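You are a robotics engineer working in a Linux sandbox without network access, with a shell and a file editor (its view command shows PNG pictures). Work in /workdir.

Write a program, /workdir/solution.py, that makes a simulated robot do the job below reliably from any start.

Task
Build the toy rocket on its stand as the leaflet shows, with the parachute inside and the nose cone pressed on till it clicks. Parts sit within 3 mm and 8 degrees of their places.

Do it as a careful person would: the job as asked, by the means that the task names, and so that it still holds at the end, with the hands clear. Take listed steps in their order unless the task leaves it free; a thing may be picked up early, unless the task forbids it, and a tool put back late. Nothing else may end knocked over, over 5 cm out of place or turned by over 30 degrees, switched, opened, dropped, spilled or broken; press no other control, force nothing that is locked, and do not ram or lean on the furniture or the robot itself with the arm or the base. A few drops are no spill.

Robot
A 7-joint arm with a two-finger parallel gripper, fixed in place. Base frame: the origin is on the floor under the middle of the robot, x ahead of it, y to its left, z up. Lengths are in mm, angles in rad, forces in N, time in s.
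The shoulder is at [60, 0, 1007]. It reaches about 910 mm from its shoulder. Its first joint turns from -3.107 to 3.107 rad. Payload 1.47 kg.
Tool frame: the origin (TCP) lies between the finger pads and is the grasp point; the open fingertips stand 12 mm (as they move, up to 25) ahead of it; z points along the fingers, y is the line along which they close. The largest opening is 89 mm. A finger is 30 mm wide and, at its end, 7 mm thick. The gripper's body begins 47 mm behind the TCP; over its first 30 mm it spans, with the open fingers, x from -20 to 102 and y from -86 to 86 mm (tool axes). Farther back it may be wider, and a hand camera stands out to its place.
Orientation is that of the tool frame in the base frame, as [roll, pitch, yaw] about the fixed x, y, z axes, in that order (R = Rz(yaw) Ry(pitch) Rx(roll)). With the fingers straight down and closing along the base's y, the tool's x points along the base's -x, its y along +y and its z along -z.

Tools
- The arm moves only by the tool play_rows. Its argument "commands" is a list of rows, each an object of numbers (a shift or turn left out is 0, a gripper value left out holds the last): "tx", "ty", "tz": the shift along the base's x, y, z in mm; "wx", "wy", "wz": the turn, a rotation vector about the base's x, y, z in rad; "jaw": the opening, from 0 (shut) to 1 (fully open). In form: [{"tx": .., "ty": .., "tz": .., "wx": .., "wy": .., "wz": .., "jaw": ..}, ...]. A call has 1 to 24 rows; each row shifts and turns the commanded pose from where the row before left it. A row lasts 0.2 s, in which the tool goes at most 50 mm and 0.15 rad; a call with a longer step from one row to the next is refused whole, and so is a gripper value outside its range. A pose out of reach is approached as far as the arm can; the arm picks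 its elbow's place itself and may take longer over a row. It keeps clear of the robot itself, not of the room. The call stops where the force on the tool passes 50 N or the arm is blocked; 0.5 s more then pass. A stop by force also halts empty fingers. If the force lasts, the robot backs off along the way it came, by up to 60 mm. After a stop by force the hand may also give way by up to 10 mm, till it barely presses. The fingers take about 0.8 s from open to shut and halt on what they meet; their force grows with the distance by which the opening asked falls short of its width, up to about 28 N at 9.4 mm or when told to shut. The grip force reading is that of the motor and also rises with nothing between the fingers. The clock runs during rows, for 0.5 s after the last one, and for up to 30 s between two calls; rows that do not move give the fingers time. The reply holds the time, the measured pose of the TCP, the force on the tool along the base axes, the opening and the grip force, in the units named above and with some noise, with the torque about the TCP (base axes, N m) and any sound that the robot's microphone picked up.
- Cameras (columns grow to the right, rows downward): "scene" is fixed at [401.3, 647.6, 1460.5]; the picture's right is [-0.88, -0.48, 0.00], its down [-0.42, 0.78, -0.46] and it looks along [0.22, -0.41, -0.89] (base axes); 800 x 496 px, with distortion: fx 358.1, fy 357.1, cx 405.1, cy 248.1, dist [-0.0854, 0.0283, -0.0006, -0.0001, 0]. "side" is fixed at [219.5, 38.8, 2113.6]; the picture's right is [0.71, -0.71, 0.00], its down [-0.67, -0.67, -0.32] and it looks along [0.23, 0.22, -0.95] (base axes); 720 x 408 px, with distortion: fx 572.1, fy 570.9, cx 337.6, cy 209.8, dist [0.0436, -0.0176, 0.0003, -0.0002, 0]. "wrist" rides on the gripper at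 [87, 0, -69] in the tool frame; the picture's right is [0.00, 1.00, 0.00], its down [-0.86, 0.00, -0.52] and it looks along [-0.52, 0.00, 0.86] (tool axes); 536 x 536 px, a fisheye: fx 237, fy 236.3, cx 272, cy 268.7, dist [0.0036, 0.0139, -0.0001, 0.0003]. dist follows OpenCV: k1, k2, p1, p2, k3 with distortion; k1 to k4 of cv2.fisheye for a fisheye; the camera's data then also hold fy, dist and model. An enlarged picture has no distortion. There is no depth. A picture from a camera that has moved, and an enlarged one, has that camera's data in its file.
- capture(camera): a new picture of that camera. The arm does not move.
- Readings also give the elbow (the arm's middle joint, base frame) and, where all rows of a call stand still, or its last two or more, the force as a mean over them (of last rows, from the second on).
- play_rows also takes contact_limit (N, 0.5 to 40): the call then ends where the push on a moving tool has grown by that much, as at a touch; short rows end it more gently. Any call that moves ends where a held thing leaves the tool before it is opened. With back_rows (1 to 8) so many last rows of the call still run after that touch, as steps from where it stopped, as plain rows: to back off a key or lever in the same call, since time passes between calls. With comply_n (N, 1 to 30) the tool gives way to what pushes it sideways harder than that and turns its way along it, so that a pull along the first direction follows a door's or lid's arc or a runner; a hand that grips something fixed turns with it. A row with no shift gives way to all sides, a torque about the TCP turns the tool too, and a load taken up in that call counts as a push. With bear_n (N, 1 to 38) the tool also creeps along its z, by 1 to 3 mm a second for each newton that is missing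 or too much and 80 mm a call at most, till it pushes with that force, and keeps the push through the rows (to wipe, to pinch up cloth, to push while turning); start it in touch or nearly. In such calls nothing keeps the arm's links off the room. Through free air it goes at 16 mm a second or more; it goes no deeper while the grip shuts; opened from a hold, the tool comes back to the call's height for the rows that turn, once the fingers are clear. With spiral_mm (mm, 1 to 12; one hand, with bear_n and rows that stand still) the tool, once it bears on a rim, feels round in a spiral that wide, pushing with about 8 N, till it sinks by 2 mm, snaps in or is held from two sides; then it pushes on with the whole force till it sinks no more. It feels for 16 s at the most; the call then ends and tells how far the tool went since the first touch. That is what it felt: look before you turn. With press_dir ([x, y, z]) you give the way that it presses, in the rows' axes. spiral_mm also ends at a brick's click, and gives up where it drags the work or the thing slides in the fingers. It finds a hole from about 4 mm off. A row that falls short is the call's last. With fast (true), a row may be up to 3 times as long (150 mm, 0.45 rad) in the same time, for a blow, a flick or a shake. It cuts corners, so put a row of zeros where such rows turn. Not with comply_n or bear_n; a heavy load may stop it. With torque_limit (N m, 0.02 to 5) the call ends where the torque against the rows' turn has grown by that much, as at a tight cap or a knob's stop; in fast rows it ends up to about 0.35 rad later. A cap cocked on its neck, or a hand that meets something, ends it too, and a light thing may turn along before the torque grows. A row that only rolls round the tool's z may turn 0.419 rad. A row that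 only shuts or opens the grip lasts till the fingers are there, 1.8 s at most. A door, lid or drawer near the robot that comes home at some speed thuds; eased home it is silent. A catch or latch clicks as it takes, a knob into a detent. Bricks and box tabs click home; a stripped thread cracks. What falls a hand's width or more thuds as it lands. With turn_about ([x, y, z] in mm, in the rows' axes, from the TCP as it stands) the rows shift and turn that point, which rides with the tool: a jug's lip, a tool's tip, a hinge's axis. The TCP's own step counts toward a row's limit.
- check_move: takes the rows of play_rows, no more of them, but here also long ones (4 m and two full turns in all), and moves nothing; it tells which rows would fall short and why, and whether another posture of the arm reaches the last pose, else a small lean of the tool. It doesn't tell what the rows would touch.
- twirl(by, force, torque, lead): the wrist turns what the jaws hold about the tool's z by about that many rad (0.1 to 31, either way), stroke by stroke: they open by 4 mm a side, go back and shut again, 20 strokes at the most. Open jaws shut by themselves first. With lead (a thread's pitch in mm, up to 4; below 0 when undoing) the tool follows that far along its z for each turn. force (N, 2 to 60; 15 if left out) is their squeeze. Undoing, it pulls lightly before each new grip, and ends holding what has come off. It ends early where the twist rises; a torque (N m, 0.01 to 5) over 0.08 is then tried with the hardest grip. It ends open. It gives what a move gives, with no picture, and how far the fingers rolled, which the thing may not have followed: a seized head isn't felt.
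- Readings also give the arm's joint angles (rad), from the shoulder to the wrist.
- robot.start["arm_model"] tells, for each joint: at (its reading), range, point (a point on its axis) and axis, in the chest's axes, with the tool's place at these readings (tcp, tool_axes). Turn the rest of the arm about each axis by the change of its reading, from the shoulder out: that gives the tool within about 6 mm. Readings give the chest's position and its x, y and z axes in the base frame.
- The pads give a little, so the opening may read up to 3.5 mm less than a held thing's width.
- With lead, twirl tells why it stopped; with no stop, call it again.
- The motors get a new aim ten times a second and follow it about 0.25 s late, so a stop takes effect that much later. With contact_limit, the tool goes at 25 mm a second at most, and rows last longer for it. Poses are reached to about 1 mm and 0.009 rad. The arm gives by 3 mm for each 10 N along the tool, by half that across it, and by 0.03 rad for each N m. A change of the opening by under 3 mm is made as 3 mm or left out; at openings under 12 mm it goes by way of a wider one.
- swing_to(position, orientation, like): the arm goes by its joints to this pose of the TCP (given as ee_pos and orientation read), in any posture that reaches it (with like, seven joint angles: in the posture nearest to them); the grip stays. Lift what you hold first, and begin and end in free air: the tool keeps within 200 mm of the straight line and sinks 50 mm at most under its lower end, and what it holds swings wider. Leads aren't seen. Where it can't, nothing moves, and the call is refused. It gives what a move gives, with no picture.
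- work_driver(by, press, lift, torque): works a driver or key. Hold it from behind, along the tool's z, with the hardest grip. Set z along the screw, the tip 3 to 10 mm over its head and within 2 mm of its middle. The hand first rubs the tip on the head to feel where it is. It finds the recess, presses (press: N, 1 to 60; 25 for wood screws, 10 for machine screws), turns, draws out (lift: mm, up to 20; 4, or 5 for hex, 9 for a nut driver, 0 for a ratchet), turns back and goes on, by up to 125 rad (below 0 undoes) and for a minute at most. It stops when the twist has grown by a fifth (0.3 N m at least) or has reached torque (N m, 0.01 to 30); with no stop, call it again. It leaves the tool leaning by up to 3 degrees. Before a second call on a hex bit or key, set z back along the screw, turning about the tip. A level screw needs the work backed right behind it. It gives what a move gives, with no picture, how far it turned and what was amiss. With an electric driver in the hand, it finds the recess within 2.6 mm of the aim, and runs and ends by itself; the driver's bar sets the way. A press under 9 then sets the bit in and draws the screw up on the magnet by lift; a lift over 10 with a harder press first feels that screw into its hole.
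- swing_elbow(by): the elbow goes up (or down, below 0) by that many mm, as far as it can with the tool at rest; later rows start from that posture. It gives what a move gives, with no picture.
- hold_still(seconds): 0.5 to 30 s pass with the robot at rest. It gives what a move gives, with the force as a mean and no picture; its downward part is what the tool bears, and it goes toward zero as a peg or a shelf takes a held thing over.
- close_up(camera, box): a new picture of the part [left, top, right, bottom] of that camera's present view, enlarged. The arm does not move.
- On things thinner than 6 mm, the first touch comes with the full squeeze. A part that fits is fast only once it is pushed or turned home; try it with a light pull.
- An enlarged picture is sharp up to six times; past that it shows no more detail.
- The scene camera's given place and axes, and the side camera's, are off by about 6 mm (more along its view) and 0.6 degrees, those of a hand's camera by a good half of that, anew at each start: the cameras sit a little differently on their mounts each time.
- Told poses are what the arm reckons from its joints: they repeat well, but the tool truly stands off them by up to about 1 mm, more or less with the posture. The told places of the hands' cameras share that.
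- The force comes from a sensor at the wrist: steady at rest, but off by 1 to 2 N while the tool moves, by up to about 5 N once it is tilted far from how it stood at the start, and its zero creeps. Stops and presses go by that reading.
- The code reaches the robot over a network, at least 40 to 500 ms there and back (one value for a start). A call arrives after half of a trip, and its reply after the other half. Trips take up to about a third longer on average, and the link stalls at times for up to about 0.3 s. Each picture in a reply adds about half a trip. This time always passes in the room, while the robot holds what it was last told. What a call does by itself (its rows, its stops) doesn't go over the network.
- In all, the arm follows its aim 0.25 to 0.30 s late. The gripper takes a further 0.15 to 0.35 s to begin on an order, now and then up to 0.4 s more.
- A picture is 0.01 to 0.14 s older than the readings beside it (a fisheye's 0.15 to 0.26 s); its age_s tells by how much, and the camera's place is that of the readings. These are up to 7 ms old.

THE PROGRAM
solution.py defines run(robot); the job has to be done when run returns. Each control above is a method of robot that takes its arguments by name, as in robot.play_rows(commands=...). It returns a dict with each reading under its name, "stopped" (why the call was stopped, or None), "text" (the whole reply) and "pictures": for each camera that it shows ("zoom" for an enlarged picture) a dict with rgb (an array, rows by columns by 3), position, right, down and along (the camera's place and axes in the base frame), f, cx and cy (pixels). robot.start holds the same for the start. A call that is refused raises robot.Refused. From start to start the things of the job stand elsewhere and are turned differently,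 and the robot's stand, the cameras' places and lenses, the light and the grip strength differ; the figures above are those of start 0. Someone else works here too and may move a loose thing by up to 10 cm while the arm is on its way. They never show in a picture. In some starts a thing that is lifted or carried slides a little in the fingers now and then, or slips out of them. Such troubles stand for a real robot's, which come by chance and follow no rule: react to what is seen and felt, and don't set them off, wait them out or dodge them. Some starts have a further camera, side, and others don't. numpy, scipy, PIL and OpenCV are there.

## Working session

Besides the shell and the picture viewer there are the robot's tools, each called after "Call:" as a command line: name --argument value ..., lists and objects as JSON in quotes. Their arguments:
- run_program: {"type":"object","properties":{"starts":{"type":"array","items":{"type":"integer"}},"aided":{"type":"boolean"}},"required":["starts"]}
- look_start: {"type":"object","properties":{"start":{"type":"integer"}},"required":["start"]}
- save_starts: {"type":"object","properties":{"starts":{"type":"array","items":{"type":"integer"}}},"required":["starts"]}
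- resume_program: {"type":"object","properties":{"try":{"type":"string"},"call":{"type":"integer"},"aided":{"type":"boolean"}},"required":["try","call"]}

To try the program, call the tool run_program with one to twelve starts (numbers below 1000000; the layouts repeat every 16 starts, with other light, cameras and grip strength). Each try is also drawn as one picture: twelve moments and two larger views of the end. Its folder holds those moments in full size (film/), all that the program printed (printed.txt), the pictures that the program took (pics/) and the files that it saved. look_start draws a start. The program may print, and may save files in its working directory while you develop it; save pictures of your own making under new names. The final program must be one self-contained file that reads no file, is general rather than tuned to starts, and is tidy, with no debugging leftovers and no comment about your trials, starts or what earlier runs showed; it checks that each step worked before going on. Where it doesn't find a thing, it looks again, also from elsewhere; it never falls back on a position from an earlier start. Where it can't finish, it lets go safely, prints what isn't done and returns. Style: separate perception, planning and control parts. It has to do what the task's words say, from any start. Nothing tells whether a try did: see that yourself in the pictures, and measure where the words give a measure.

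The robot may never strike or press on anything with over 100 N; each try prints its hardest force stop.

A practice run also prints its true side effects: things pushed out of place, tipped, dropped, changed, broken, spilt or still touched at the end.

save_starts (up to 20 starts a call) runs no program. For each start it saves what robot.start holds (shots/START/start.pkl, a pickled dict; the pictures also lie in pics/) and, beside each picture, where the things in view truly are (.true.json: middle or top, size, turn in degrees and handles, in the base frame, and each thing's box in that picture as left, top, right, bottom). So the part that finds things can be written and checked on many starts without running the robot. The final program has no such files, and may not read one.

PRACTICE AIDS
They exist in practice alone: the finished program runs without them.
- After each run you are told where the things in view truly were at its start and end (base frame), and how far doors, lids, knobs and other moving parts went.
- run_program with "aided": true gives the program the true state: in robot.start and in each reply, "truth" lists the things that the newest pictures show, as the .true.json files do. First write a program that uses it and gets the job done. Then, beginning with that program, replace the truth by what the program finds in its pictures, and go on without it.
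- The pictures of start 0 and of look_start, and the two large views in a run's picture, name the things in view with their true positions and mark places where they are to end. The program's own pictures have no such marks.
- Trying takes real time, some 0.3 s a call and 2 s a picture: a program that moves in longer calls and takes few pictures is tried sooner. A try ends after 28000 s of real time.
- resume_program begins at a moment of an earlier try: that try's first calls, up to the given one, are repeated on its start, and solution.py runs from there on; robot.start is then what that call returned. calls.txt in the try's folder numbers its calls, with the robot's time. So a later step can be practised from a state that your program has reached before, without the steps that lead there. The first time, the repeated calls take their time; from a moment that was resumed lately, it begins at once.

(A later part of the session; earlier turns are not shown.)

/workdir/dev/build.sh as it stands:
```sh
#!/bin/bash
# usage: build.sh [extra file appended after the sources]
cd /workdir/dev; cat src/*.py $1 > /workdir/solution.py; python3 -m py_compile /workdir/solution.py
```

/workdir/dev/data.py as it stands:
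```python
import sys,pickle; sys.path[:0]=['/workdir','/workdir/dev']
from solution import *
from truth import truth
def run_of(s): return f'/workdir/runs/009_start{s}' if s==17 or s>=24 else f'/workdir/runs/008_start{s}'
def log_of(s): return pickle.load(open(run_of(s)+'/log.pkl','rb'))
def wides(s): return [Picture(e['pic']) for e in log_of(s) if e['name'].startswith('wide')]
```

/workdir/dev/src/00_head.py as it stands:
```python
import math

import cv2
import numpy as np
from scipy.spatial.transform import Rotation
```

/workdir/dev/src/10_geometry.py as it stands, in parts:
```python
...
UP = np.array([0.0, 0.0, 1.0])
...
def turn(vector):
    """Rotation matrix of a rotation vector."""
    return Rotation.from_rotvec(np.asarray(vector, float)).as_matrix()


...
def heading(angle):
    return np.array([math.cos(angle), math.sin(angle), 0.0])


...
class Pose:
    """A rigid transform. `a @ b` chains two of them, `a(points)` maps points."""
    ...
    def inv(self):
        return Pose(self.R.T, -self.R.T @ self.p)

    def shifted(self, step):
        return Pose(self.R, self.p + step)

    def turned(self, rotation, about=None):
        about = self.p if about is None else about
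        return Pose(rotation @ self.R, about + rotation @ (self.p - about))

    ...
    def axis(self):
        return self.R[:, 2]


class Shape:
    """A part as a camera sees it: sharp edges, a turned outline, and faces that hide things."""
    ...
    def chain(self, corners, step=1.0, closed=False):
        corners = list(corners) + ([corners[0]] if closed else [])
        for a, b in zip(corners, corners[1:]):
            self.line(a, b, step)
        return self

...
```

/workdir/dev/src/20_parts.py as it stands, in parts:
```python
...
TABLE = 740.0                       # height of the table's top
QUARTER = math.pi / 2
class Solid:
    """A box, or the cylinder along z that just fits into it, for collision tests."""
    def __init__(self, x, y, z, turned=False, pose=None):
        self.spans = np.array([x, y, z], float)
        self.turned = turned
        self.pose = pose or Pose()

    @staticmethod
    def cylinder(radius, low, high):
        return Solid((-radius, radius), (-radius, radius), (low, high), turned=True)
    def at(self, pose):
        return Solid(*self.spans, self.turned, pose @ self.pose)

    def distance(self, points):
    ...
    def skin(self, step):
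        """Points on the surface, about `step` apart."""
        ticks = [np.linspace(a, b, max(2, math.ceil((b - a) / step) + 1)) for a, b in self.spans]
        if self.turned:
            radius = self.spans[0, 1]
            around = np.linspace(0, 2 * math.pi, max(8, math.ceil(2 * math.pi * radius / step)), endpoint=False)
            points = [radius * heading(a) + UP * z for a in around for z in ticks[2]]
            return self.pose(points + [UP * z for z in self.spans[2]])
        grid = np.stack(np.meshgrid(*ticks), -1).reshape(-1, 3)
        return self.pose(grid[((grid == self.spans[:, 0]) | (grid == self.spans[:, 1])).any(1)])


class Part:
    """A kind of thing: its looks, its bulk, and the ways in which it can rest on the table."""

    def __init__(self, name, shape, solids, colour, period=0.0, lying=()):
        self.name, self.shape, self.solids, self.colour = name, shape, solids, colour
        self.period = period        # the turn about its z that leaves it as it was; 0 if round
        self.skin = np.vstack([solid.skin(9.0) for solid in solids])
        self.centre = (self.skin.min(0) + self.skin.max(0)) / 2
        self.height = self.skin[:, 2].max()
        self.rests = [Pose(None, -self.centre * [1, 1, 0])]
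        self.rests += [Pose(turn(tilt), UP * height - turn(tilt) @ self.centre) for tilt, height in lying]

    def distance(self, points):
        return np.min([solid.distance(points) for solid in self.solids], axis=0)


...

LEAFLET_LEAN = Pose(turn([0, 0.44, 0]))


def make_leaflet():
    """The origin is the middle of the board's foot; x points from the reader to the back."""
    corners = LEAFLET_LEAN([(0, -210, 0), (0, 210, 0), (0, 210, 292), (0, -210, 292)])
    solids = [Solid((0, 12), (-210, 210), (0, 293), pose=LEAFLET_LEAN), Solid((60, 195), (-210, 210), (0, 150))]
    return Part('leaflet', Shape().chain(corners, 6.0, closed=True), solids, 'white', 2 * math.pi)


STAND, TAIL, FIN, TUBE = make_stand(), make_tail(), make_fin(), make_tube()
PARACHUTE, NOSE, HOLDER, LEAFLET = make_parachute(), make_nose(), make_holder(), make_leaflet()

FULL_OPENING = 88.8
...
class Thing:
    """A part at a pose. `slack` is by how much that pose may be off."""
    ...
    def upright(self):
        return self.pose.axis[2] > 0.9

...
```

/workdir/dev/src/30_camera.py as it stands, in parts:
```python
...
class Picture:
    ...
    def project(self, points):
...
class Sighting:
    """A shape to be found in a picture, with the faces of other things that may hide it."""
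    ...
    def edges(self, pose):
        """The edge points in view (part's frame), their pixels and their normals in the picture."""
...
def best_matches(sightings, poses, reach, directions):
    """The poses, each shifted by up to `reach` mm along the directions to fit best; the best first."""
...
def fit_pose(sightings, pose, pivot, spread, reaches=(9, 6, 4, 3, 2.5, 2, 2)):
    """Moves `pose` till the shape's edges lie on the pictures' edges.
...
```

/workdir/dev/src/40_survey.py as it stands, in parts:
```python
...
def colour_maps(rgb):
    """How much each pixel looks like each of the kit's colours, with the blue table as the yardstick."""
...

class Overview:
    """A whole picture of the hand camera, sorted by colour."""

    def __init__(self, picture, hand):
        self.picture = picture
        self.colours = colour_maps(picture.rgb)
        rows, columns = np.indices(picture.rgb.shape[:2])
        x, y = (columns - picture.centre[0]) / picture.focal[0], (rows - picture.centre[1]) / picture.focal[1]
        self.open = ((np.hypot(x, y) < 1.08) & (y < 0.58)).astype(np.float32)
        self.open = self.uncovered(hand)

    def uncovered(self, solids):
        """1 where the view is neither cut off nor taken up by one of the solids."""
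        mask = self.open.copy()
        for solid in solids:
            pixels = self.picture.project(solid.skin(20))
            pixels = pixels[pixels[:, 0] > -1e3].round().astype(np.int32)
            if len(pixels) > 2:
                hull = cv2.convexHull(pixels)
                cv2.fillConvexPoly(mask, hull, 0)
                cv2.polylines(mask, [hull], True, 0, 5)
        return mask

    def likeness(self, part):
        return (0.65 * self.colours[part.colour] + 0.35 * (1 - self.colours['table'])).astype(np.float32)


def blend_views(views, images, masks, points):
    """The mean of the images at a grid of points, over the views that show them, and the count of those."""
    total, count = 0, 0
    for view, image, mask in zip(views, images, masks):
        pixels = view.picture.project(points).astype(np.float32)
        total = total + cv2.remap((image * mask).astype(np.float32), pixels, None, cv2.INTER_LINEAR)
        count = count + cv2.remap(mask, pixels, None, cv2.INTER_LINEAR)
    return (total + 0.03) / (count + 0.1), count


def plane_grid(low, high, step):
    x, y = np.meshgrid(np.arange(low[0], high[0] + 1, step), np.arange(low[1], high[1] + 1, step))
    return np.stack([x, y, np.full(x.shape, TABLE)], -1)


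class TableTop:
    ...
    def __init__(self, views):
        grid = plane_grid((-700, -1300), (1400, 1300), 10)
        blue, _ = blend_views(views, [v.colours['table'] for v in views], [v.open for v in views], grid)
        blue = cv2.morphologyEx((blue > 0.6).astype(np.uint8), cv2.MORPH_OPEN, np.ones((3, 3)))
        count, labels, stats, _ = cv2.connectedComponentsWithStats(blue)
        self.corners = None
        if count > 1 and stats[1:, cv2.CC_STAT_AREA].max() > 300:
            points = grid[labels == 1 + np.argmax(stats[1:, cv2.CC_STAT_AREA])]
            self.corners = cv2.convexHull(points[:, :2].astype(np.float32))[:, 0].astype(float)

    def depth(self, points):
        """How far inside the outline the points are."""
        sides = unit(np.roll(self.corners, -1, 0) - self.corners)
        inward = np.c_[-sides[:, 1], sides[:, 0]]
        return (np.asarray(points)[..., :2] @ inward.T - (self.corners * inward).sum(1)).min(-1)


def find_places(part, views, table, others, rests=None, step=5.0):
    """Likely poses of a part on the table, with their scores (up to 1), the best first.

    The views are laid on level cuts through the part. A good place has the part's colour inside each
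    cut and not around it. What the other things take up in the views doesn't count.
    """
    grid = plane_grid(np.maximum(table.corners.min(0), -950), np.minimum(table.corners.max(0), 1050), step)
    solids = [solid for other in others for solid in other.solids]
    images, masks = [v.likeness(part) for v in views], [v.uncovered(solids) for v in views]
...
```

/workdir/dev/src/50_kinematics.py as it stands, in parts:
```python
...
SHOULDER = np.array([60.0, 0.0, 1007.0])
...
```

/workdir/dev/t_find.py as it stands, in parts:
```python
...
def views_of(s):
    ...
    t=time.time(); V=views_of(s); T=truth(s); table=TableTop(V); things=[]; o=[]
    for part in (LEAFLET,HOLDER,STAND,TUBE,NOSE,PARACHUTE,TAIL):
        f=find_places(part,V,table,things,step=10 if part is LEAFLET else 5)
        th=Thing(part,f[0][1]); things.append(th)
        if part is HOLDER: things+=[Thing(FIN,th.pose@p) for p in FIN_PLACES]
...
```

View /workdir/view/m.png

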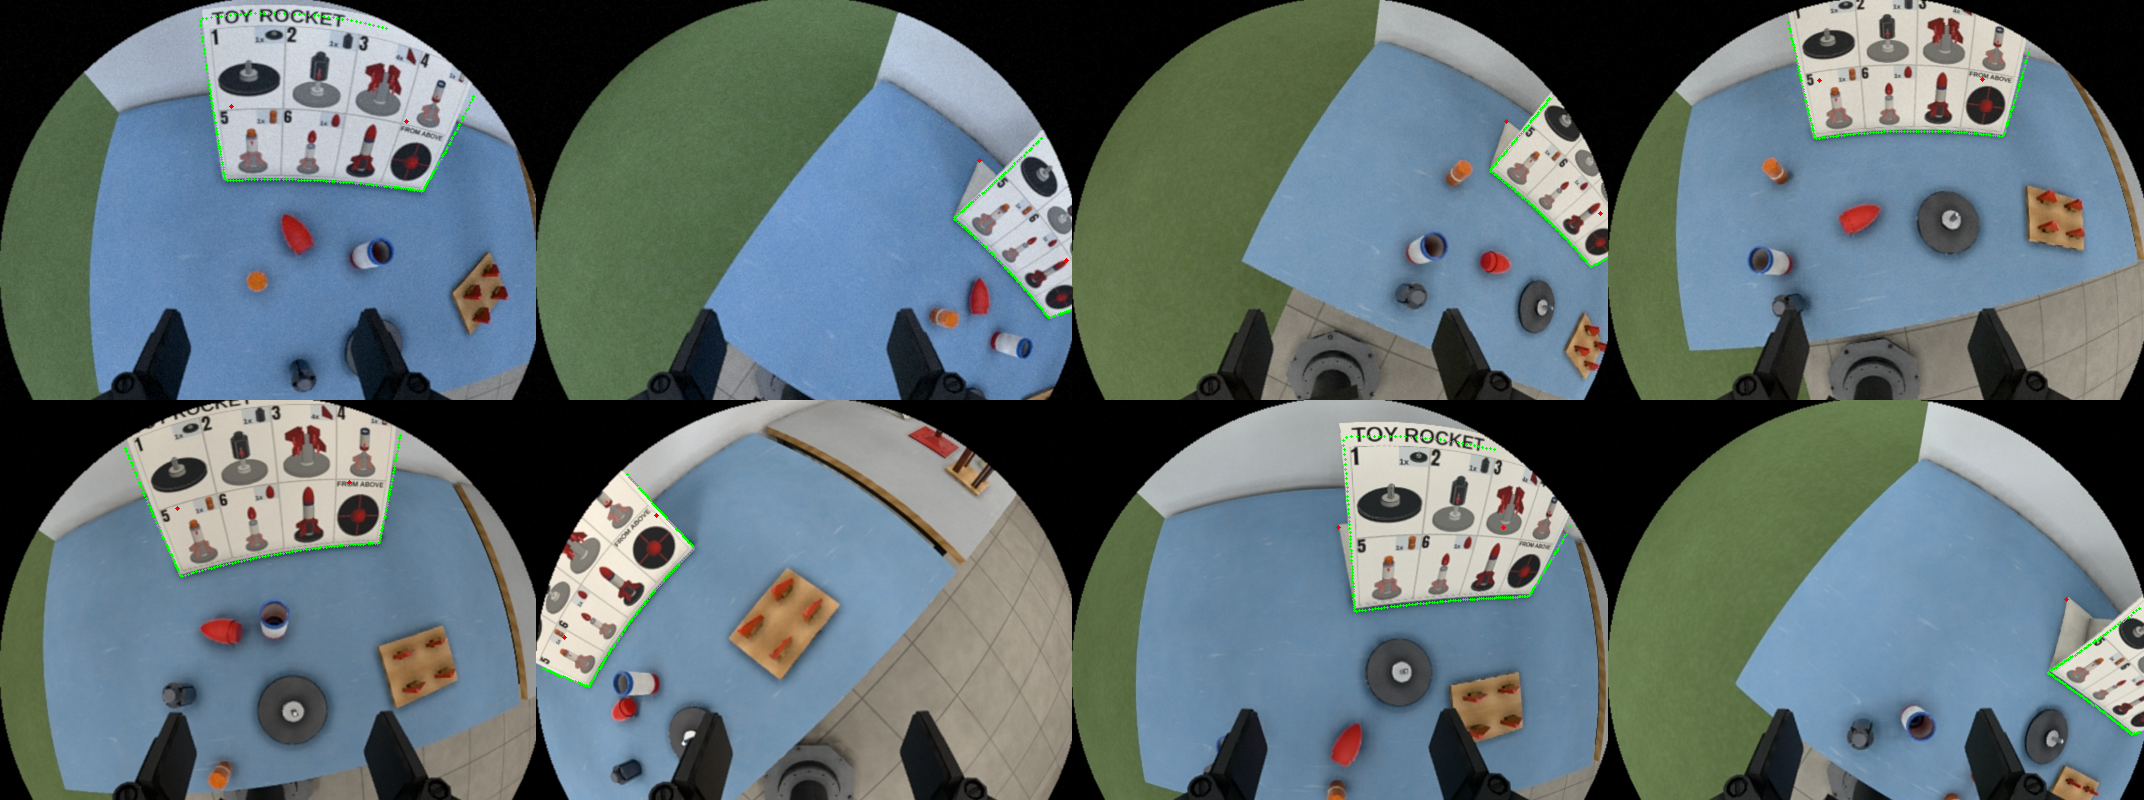

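```bash
cd /workdir; cat > dev/t_leaf.py <<'E'
from t_find import *
for s,(x,y,yaw) in {20:(814,-119,-90),25:(808,452,-51),27:(722,465,-43),28:(780,-208,-81)}.items():
    V=views_of(s); o=[]
    for lean in (.2,.25,.3,.35,.4):
        top=265*math.tan(lean)
        sh=Shape().chain([(0,-210,0),(0,210,0),(top,210,265),(top,-210,265)],4.0,closed=True)
        pose=Pose.upright(x,y,740,np.radians(yaw+90))@Pose(None,(-96,0,0))
        S=[Sighting(sh,v.picture) for v in V]
        p,share=fit_pose(S,pose,pose,[5,5,.5,.001,.001,.02],(5,4,3,2,2))
        o.append(f'{share:.2f} {(pose.inv()@p).p[:2].round(1)}')
    print(s,o)
E
cd dev; python3 t_leaf.py
```

```text
20 ['0.67 [1.9 3.5]', '0.68 [1.9 4.5]', '0.75 [1.9 3.6]', '0.75 [1.9 3.7]', '0.79 [1.9 3.1]']
25 ['0.72 [3.9 2.9]', '0.74 [3.8 1.8]', '0.75 [3.8 1.7]', '0.78 [3.8 1.8]', '0.80 [3.8 1.5]']
27 ['0.67 [2.4 1.4]', '0.75 [2.4 1.6]', '0.76 [2.4 0.5]', '0.79 [2.4 0.9]', '0.83 [2.4 0.6]']
28 ['0.61 [6.1 1.1]', '0.65 [6.1 1.1]', '0.68 [6.1 1.4]', '0.74 [6.2 1.1]', '0.75 [6.2 0.7]']
```

```bash
cd /workdir; python3 - <<'E'
p='dev/src/20_parts.py'; s=open(p).read()
s=s.replace('''        self.pose = pose or Pose()

    @staticmethod''','''        self.pose = pose or Pose()
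        self.skins = {}

    @staticmethod''')
s=s.replace('''        return Solid(*self.spans, self.turned, pose @ self.pose)
''','''        other = copy.copy(self)
        other.pose = pose @ self.pose
        return other
''')
a=s.index('        """Points on the surface, about'); b=s.index('class Part:')
s=s[:a]+'''        """Points on the surface, about `step` apart."""
        if step not in self.skins:
            ticks = [np.linspace(a, b, max(2, math.ceil((b - a) / step) + 1)) for a, b in self.spans]
            if self.turned:
                size = self.spans[0, 1]
                around = np.linspace(0, 2 * math.pi, max(12, math.ceil(2 * math.pi * size / step)), endpoint=False)
                points = [size * heading(a) + UP * z for a in around for z in ticks[2]] + [UP * z for z in self.spans[2]]
            else:
                grid = np.stack(np.meshgrid(*ticks), -1).reshape(-1, 3)
                points = grid[((grid == self.spans[:, 0]) | (grid == self.spans[:, 1])).any(1)]
            self.skins[step] = np.array(points)
        return self.pose(self.skins[step])


'''+s[b:]
a=s.index('LEAFLET_LEAN = '); b=s.index('STAND, TAIL, FIN, TUBE =')
s=s[:a]+'''def make_leaflet():
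    """The origin is the middle of the board's foot; x points from the reader to the back."""
    lean = Pose(turn([0, 0.42, 0]))
    corners = lean([(0, -210, 310), (0, -210, 0), (0, 210, 0), (0, 210, 310)])
    solids = [Solid((0, 12), (-210, 210), (0, 312), pose=lean), Solid((0, 195), (-210, 210), (0, 10)),
              Solid((40, 150), (-210, 210), (10, 90))]
    return Part('leaflet', Shape().chain(corners, 6.0), solids, 'white', math.pi)


'''+s[b:]
open(p,'w').write(s)
p='dev/src/00_head.py'; s=open(p).read()
s=s.replace('import math','import copy\nimport math'); open(p,'w').write(s)

p='dev/src/40_survey.py'; s=open(p).read()
a=s.index('class Overview'); b=s.index('def blend_views')
s=s[:a]+'''def silhouette(picture, solids, grow=0):
    mask = np.zeros(picture.rgb.shape[:2], np.uint8)
    for solid in solids:
        pixels = picture.project(solid.skin(20))
        pixels = pixels[pixels[:, 0] > -1e3].round().astype(np.int32)
        if len(pixels) > 2:
            hull = cv2.convexHull(pixels)
            cv2.fillConvexPoly(mask, hull, 1)
            cv2.polylines(mask, [hull], True, 1, 1 + 2 * grow)
    return mask > 0


class Overview:
    """A whole picture of the hand camera, sorted by colour."""

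    def __init__(self, picture, hand):
        self.picture = picture
        self.colours = colour_maps(picture.rgb)
        rows, columns = np.indices(picture.rgb.shape[:2])
        x, y = (columns - picture.centre[0]) / picture.focal[0], (rows - picture.centre[1]) / picture.focal[1]
        self.open = (np.hypot(x, y) < 1.08) & (y < 0.58) & ~silhouette(picture, hand, 3)


class Evidence:
    """What some overviews tell about one kind of part, leaving out what the other things cover."""

    def __init__(self, part, views, others):
        solids = [solid for other in others for solid in other.solids]
        self.part, self.pictures = part, [view.picture for view in views]
        self.images = [0.65 * view.colours[part.colour] + 0.35 * (1 - view.colours['table']) for view in views]
        self.masks = [view.open & ~silhouette(view.picture, solids, 1) for view in views]

    def score(self, pose):
        """By how much the part's outline holds more of its colour than the surroundings do (up to 1),
        and how many whole outlines' worth of it are in view."""
        solids = Thing(self.part, pose).solids
        inside, around, seen = [], [], 0.0
        for picture, image, mask in zip(self.pictures, self.images, self.masks):
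            outline = silhouette(picture, solids)
            inside.append(image[outline & mask])
            around.append(image[silhouette(picture, solids, 6) & ~silhouette(picture, solids, 2) & mask])
            seen += len(inside[-1]) / max(outline.sum(), 1)
        inside, around = np.concatenate(inside), np.concatenate(around)
        return float(inside.sum() / (len(inside) + 40) - (around.sum() + 10) / (len(around) + 20)), seen

    def climb(self, pose):
        """The best score and pose near the given one."""
        best = self.score(pose)[0], pose
        for step in (8, 4):
            trials = [best[1].shifted(step * heading(k * QUARTER)) for k in range(4)]
            best = max([best] + [(self.score(trial)[0], trial) for trial in trials], key=lambda entry: entry[0])
        return best

    def candidates(self, table, step=5.0):
        """Poses on the table where level cuts through the part hold its colour, and the rims around don't."""
        part = self.part
        grid = plane_grid(np.maximum(table.corners.min(0), -950), np.minimum(table.corners.max(0), 1050), step)
        allowed = table.depth(grid) > max(8, 0.5 * np.ptp(part.skin[:, :2], axis=0).min() - 10)
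        half = step * math.ceil((np.linalg.norm((part.skin - part.centre), axis=1).max() + 20) / step)
        patch = plane_grid((-half, -half), (half, half), step)
        for rest in part.rests:
            if rest.axis[2] < 0.9:
                levels, span = [rest(part.centre)[2]], 2 * math.pi
            else:
                levels = [6] if half > 100 else part.height * np.array([0.1, 0.4, 0.7])
                span = part.period if part.period > QUARTER else 0.1
            poses = [Pose.upright(0, 0, TABLE, yaw) @ rest for yaw in np.arange(0, span, 0.13 if half > 100 else 0.26)]
            scores = np.zeros((len(poses), *allowed.shape), np.float32)
            for level in levels:
                cut = blend_views(self.pictures, self.images, self.masks, grid + UP * level)
                for score, pose in zip(scores, poses):
                    distance = part.distance(pose.inv()(patch + UP * level))
                    inside, around = distance < 0, (distance > 3) & (distance < 17)
                    score += cv2.filter2D(cut, -1, inside / inside.sum() - around / around.sum()) * allowed
            for _ in range(3):
                k, row, column = np.unravel_index(np.argmax(scores), scores.shape)
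                yield poses[k].shifted(grid[row, column] * [1, 1, 0])
                scores[:, np.linalg.norm(grid - grid[row, column], axis=-1) < 45] = 0

    def search(self, table):
        """Likely poses of the part with their scores, the best first."""
        rough = sorted(self.candidates(table), key=lambda pose: -self.score(pose)[0])
        return sorted(map(self.climb, rough[:4]), key=lambda entry: -entry[0])


def find_leaflet(views, table):
    """The leaflet's pose, and the share of its outline that lies on edges."""
    sightings = [Sighting(LEAFLET.shape, view.picture) for view in views]
    guesses = []
    for pose in Evidence(LEAFLET, views, []).candidates(table, 10.0):
        centre = pose(LEAFLET.centre)
        facing = 0 if pose.R[:, 0] @ (centre - SHOULDER) > 0 else math.pi
        guesses += [pose.turned(turn(UP * (facing + angle)), centre) for angle in np.arange(-4, 5) * 0.035]
    guesses = best_matches(sightings, guesses, 60, np.eye(3)[:2])[:3]
    return max((fit_pose(sightings, guess, guess, [10, 10, 0.5, 0.001, 0.001, 0.03], (5, 4, 3, 2)) for guess in guesses),
               key=lambda fit: fit[1])


'''+s[b:]
a=s.index('def blend_views'); b=s.index('def plane_grid')
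s=s[:a]+'''def blend_views(pictures, images, masks, points):
    """The mean of the images at a grid of points, over the pictures that show them."""
    total, count = 0.03, 0.1
    for picture, image, mask in zip(pictures, images, masks):
        pixels = picture.project(points).astype(np.float32)
        total = total + cv2.remap((image * mask).astype(np.float32), pixels, None, cv2.INTER_LINEAR)
        count = count + cv2.remap(mask.astype(np.float32), pixels, None, cv2.INTER_LINEAR)
    return total / count


'''+s[b:]
s=s.replace('''        blue, _ = blend_views(views, [v.colours['table'] for v in views], [v.open for v in views], grid)''','''        blue = blend_views(*zip(*[(view.picture, view.colours['table'], view.open) for view in views]), grid)''')
s=s[:s.index('def find_places')]
open(p,'w').write(s)

p='dev/t_find.py'; s=open(p).read()
s=s.replace('''        f=find_places(part,V,table,things,step=10 if part is LEAFLET else 5)
''','''        if part is LEAFLET:
            p,sh=find_leaflet(V,table); f=[(sh,p),(0,p.shifted([100,0,0]))]
        else: f=Evidence(part,V,things).search(table)
''').replace('>40][0]','>40]+[0]; other=other[0]')
open(p,'w').write(s)
E
bash dev/build.sh x_none.py; cd dev; python3 t_find.py
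```

```text
16 leaf U -1 0.72/0.00 | fin  U  6 0.80/0.49 | stan U 21 0.52/0.20 | body U  3 0.56/0.25/0.44 | nose L  1 0.88/0.00/0.77 | para U  2 0.62/0.30/0.46 | tail U  2 0.85/0.62/0.65 2.3
17 leaf U -1 0.83/0.00 | fin  U  2 0.83/0.45 | stan U 23 0.45/0.20 | body U  4 0.54/0.25/0.44 | nose L  6 0.85/0.27/0.59 | para U  3 0.69/0.32/0.48 | tail U  4 0.83/0.51/0.63 2.3
18 leaf U -1 0.82/0.00 | fin  U  5 0.82/0.00 | stan U 27 0.35/0.01 | body U  3 0.47/0.22/0.37 | nose L  4 0.85/0.29/0.69 | para U  5 0.62/0.28/0.46 | tail U  4 0.72/0.56/0.56 2.3
19 leaf U -1 0.76/0.00 | fin  U  2 0.84/0.46 | stan U 20 0.52/0.19 | body U  2 0.51/0.23/0.40 | nose L  1 0.87/0.31/0.56 | para U  2 0.66/0.32/0.41 | tail U  3 0.85/0.53/0.61 2.3
20 leaf U  4 0.84/0.00 | fin  U  2 0.81/0.00 | stan U 33 0.29/0.29 | body U  3 0.47/0.24/0.34 | nose L  0 0.89/0.29/0.67 | para U  3 0.65/0.32/0.40 | tail U  2 0.85/0.68/0.68 1.9
21 leaf U -1 0.82/0.00 | fin  U  4 0.83/0.54 | stan U 17 0.56/0.28 | body U  2 0.49/0.22/0.39 | nose L  1 0.85/0.31/0.65 | para U  4 0.60/0.32/0.43 | tail U  2 0.87/0.46/0.69 2.4
22 leaf U -1 0.90/0.00 | fin  U  5 0.82/0.00 | stan U 19 0.57/0.15 | body U  6 0.29/0.24/0.24 | nose L  5 0.86/0.00/0.68 | para U  5 0.58/0.30/0.37 | tail U  4 0.79/0.55/0.55 2.2
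23 leaf U -1 0.80/0.00 | fin  U  1 0.83/0.00 | stan U 19 0.53/0.05 | body U  1 0.48/0.22/0.32 | nose L  4 0.86/0.26/0.65 | para U  4 0.63/0.28/0.41 | tail U  1 0.72/0.65/0.58 2.2
24 leaf U -1 0.87/0.00 | fin  U  3 0.80/0.48 | stan U 17 0.62/0.20 | body U  2 0.59/0.22/0.37 | nose L  4 0.85/0.29/0.58 | para U  3 0.64/0.32/0.46 | tail U  4 0.82/0.52/0.61 2.2
25 leaf U -1 0.86/0.00 | fin  U  4 0.78/0.00 | stan U 12 0.73/0.16 | body U  3 0.46/0.24/0.34 | nose L  1 0.87/0.30/0.66 | para U  4 0.59/0.29/0.42 | tail U  3 0.86/0.29/0.64 2.2
26 leaf U -1 0.96/0.00 | fin  U  9 0.73/0.00 | stan U 28 0.38/0.21 | body U  2 0.52/0.31/0.39 | nose L  5 0.88/0.30/0.61 | para U  1 0.63/0.32/0.37 | tail U  1 0.83/0.71/0.71 2.3
27 leaf U -1 0.84/0.00 | fin  U  3 0.83/0.51 | stan U 35 0.35/0.31 | body U  2 0.48/0.20/0.33 | nose L  6 0.86/0.31/0.66 | para U  3 0.56/0.33/0.38 | tail U  2 0.85/0.69/0.69 2.4
28 leaf U -1 0.81/0.00 | fin  U  2 0.90/0.00 | stan U 32 0.41/0.13 | body U  5 0.36/0.23/0.23 | nose L  5 0.87/0.29/0.69 | para U  4 0.57/0.29/0.54 | tail U  3 0.81/0.56/0.56 2.1
29 leaf U -1 0.87/0.00 | fin  U  3 0.81/0.00 | stan U 13 0.68/0.20 | body U  2 0.46/0.23/0.31 | nose L  1 0.85/0.31/0.66 | para U  2 0.56/0.33/0.40 | tail U  4 0.83/0.32/0.61 2.3
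30 leaf U -1 0.89/0.00 | fin  U  6 0.78/0.47 | stan U 21 0.49/0.24 | body U  1 0.38/0.26/0.26 | nose L  2 0.88/0.00/0.62 | para U  2 0.59/0.30/0.36 | tail U  4 0.84/0.61/0.64 2.3
31 leaf U -1 0.76/0.00 | fin  U  2 0.80/0.00 | stan U 21 0.52/0.14 | body U  2 0.49/0.22/0.37 | nose L  3 0.87/0.29/0.64 | para U  0 0.64/0.30/0.41 | tail U  2 0.82/0.71/0.71 2.2
```

```bash
cd /workdir; python3 - <<'E'
p='dev/src/40_survey.py'; s=open(p).read()
s=s.replace("levels = [6] if half > 100 else","levels = [6] if part in (STAND, HOLDER, LEAFLET) else")
s=s.replace("""        self.images = [0.65 * view.colours[part.colour] + 0.35 * (1 - view.colours['table']) for view in views]
""","""        share = 0.45 if part is TUBE else 0.65
        self.images = [share * view.colours[part.colour] + (1 - share) * (1 - view.colours['table']) for view in views]
""")
open(p,'w').write(s)
p='dev/t_find.py'; s=open(p).read()
s=s.replace("(LEAFLET,HOLDER,STAND,TUBE,NOSE,PARACHUTE,TAIL)","(LEAFLET,HOLDER,STAND,NOSE,PARACHUTE,TAIL,TUBE)")
open(p,'w').write(s)
E
bash dev/build.sh x_none.py; cd dev; python3 t_find.py | cut -d'|' -f3-
```

```text
 stan U  2 0.91/0.20 | nose L  1 0.88/0.00/0.77 | para U  2 0.62/0.30/0.46 | tail U  2 0.85/0.39/0.65 | body U  3 0.64/0.15/0.48 2.3
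 stan U  1 0.92/0.20 | nose L  6 0.85/0.27/0.59 | para U  3 0.69/0.32/0.48 | tail U  4 0.83/0.34/0.64 | body U  4 0.63/0.07/0.49 2.4
 stan U  3 0.92/0.00 | nose L  4 0.85/0.32/0.69 | para U  5 0.61/0.28/0.46 | tail U  4 0.72/0.38/0.56 | body U  3 0.58/0.01/0.43 2.3
 stan U  3 0.93/0.18 | nose L  1 0.87/0.31/0.56 | para U  2 0.66/0.32/0.41 | tail U  3 0.85/0.34/0.61 | body U  2 0.62/0.39/0.46 2.4
 stan U  2 0.92/0.25 | nose L  0 0.89/0.29/0.67 | para U  3 0.65/0.32/0.40 | tail U  2 0.85/0.34/0.63 | body U  3 0.58/0.23/0.40 2.0
 stan U  1 0.92/0.28 | nose L  1 0.85/0.30/0.65 | para U  4 0.60/0.29/0.43 | tail U  2 0.83/0.33/0.67 | body U  2 0.60/0.09/0.45 2.3
 stan U  0 0.92/0.00 | nose L  5 0.86/0.00/0.68 | para U  5 0.58/0.30/0.37 | tail U  4 0.79/0.43/0.54 | body U  6 0.42/0.04/0.27 2.1
 stan U  2 0.93/0.00 | nose L  4 0.86/0.26/0.65 | para U  4 0.63/0.28/0.41 | tail U  1 0.72/0.35/0.44 | body U  1 0.57/0.02/0.38 2.1
 stan U  3 0.93/0.20 | nose L  4 0.85/0.29/0.58 | para U  3 0.64/0.32/0.46 | tail U  4 0.84/0.29/0.61 | body U  2 0.68/0.02/0.40 2.0
 stan U  3 0.92/0.18 | nose L  1 0.87/0.30/0.66 | para U  4 0.59/0.29/0.42 | tail U  3 0.86/0.31/0.64 | body U  3 0.56/0.01/0.39 2.2
 stan U  1 0.91/0.20 | nose L  5 0.88/0.39/0.61 | para U  1 0.63/0.32/0.37 | tail U  1 0.83/0.35/0.63 | body U  2 0.62/0.29/0.43 2.3
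 stan U  2 0.93/0.23 | nose L  5 0.81/0.31/0.66 | para U  3 0.56/0.33/0.38 | tail U  2 0.85/0.34/0.64 | body U  2 0.59/0.18/0.39 2.3
 stan U  4 0.93/0.00 | nose L  5 0.87/0.31/0.69 | para U  4 0.57/0.29/0.54 | tail U  3 0.81/0.45/0.56 | body U  6 0.47/0.16/0.28 2.0
 stan U  3 0.91/0.21 | nose L  1 0.84/0.29/0.66 | para U  2 0.56/0.31/0.40 | tail U  4 0.81/0.32/0.60 | body U  2 0.57/0.08/0.36 2.2
 stan U  3 0.92/0.23 | nose L  2 0.88/0.33/0.62 | para U  2 0.59/0.30/0.36 | tail U  4 0.84/0.44/0.64 | body U  1 0.48/0.19/0.34 2.2
 stan U  2 0.92/0.00 | nose L  3 0.87/0.29/0.64 | para U  0 0.64/0.30/0.41 | tail U  2 0.82/0.31/0.53 | body U  2 0.58/-0.00/0.42 2.2
```

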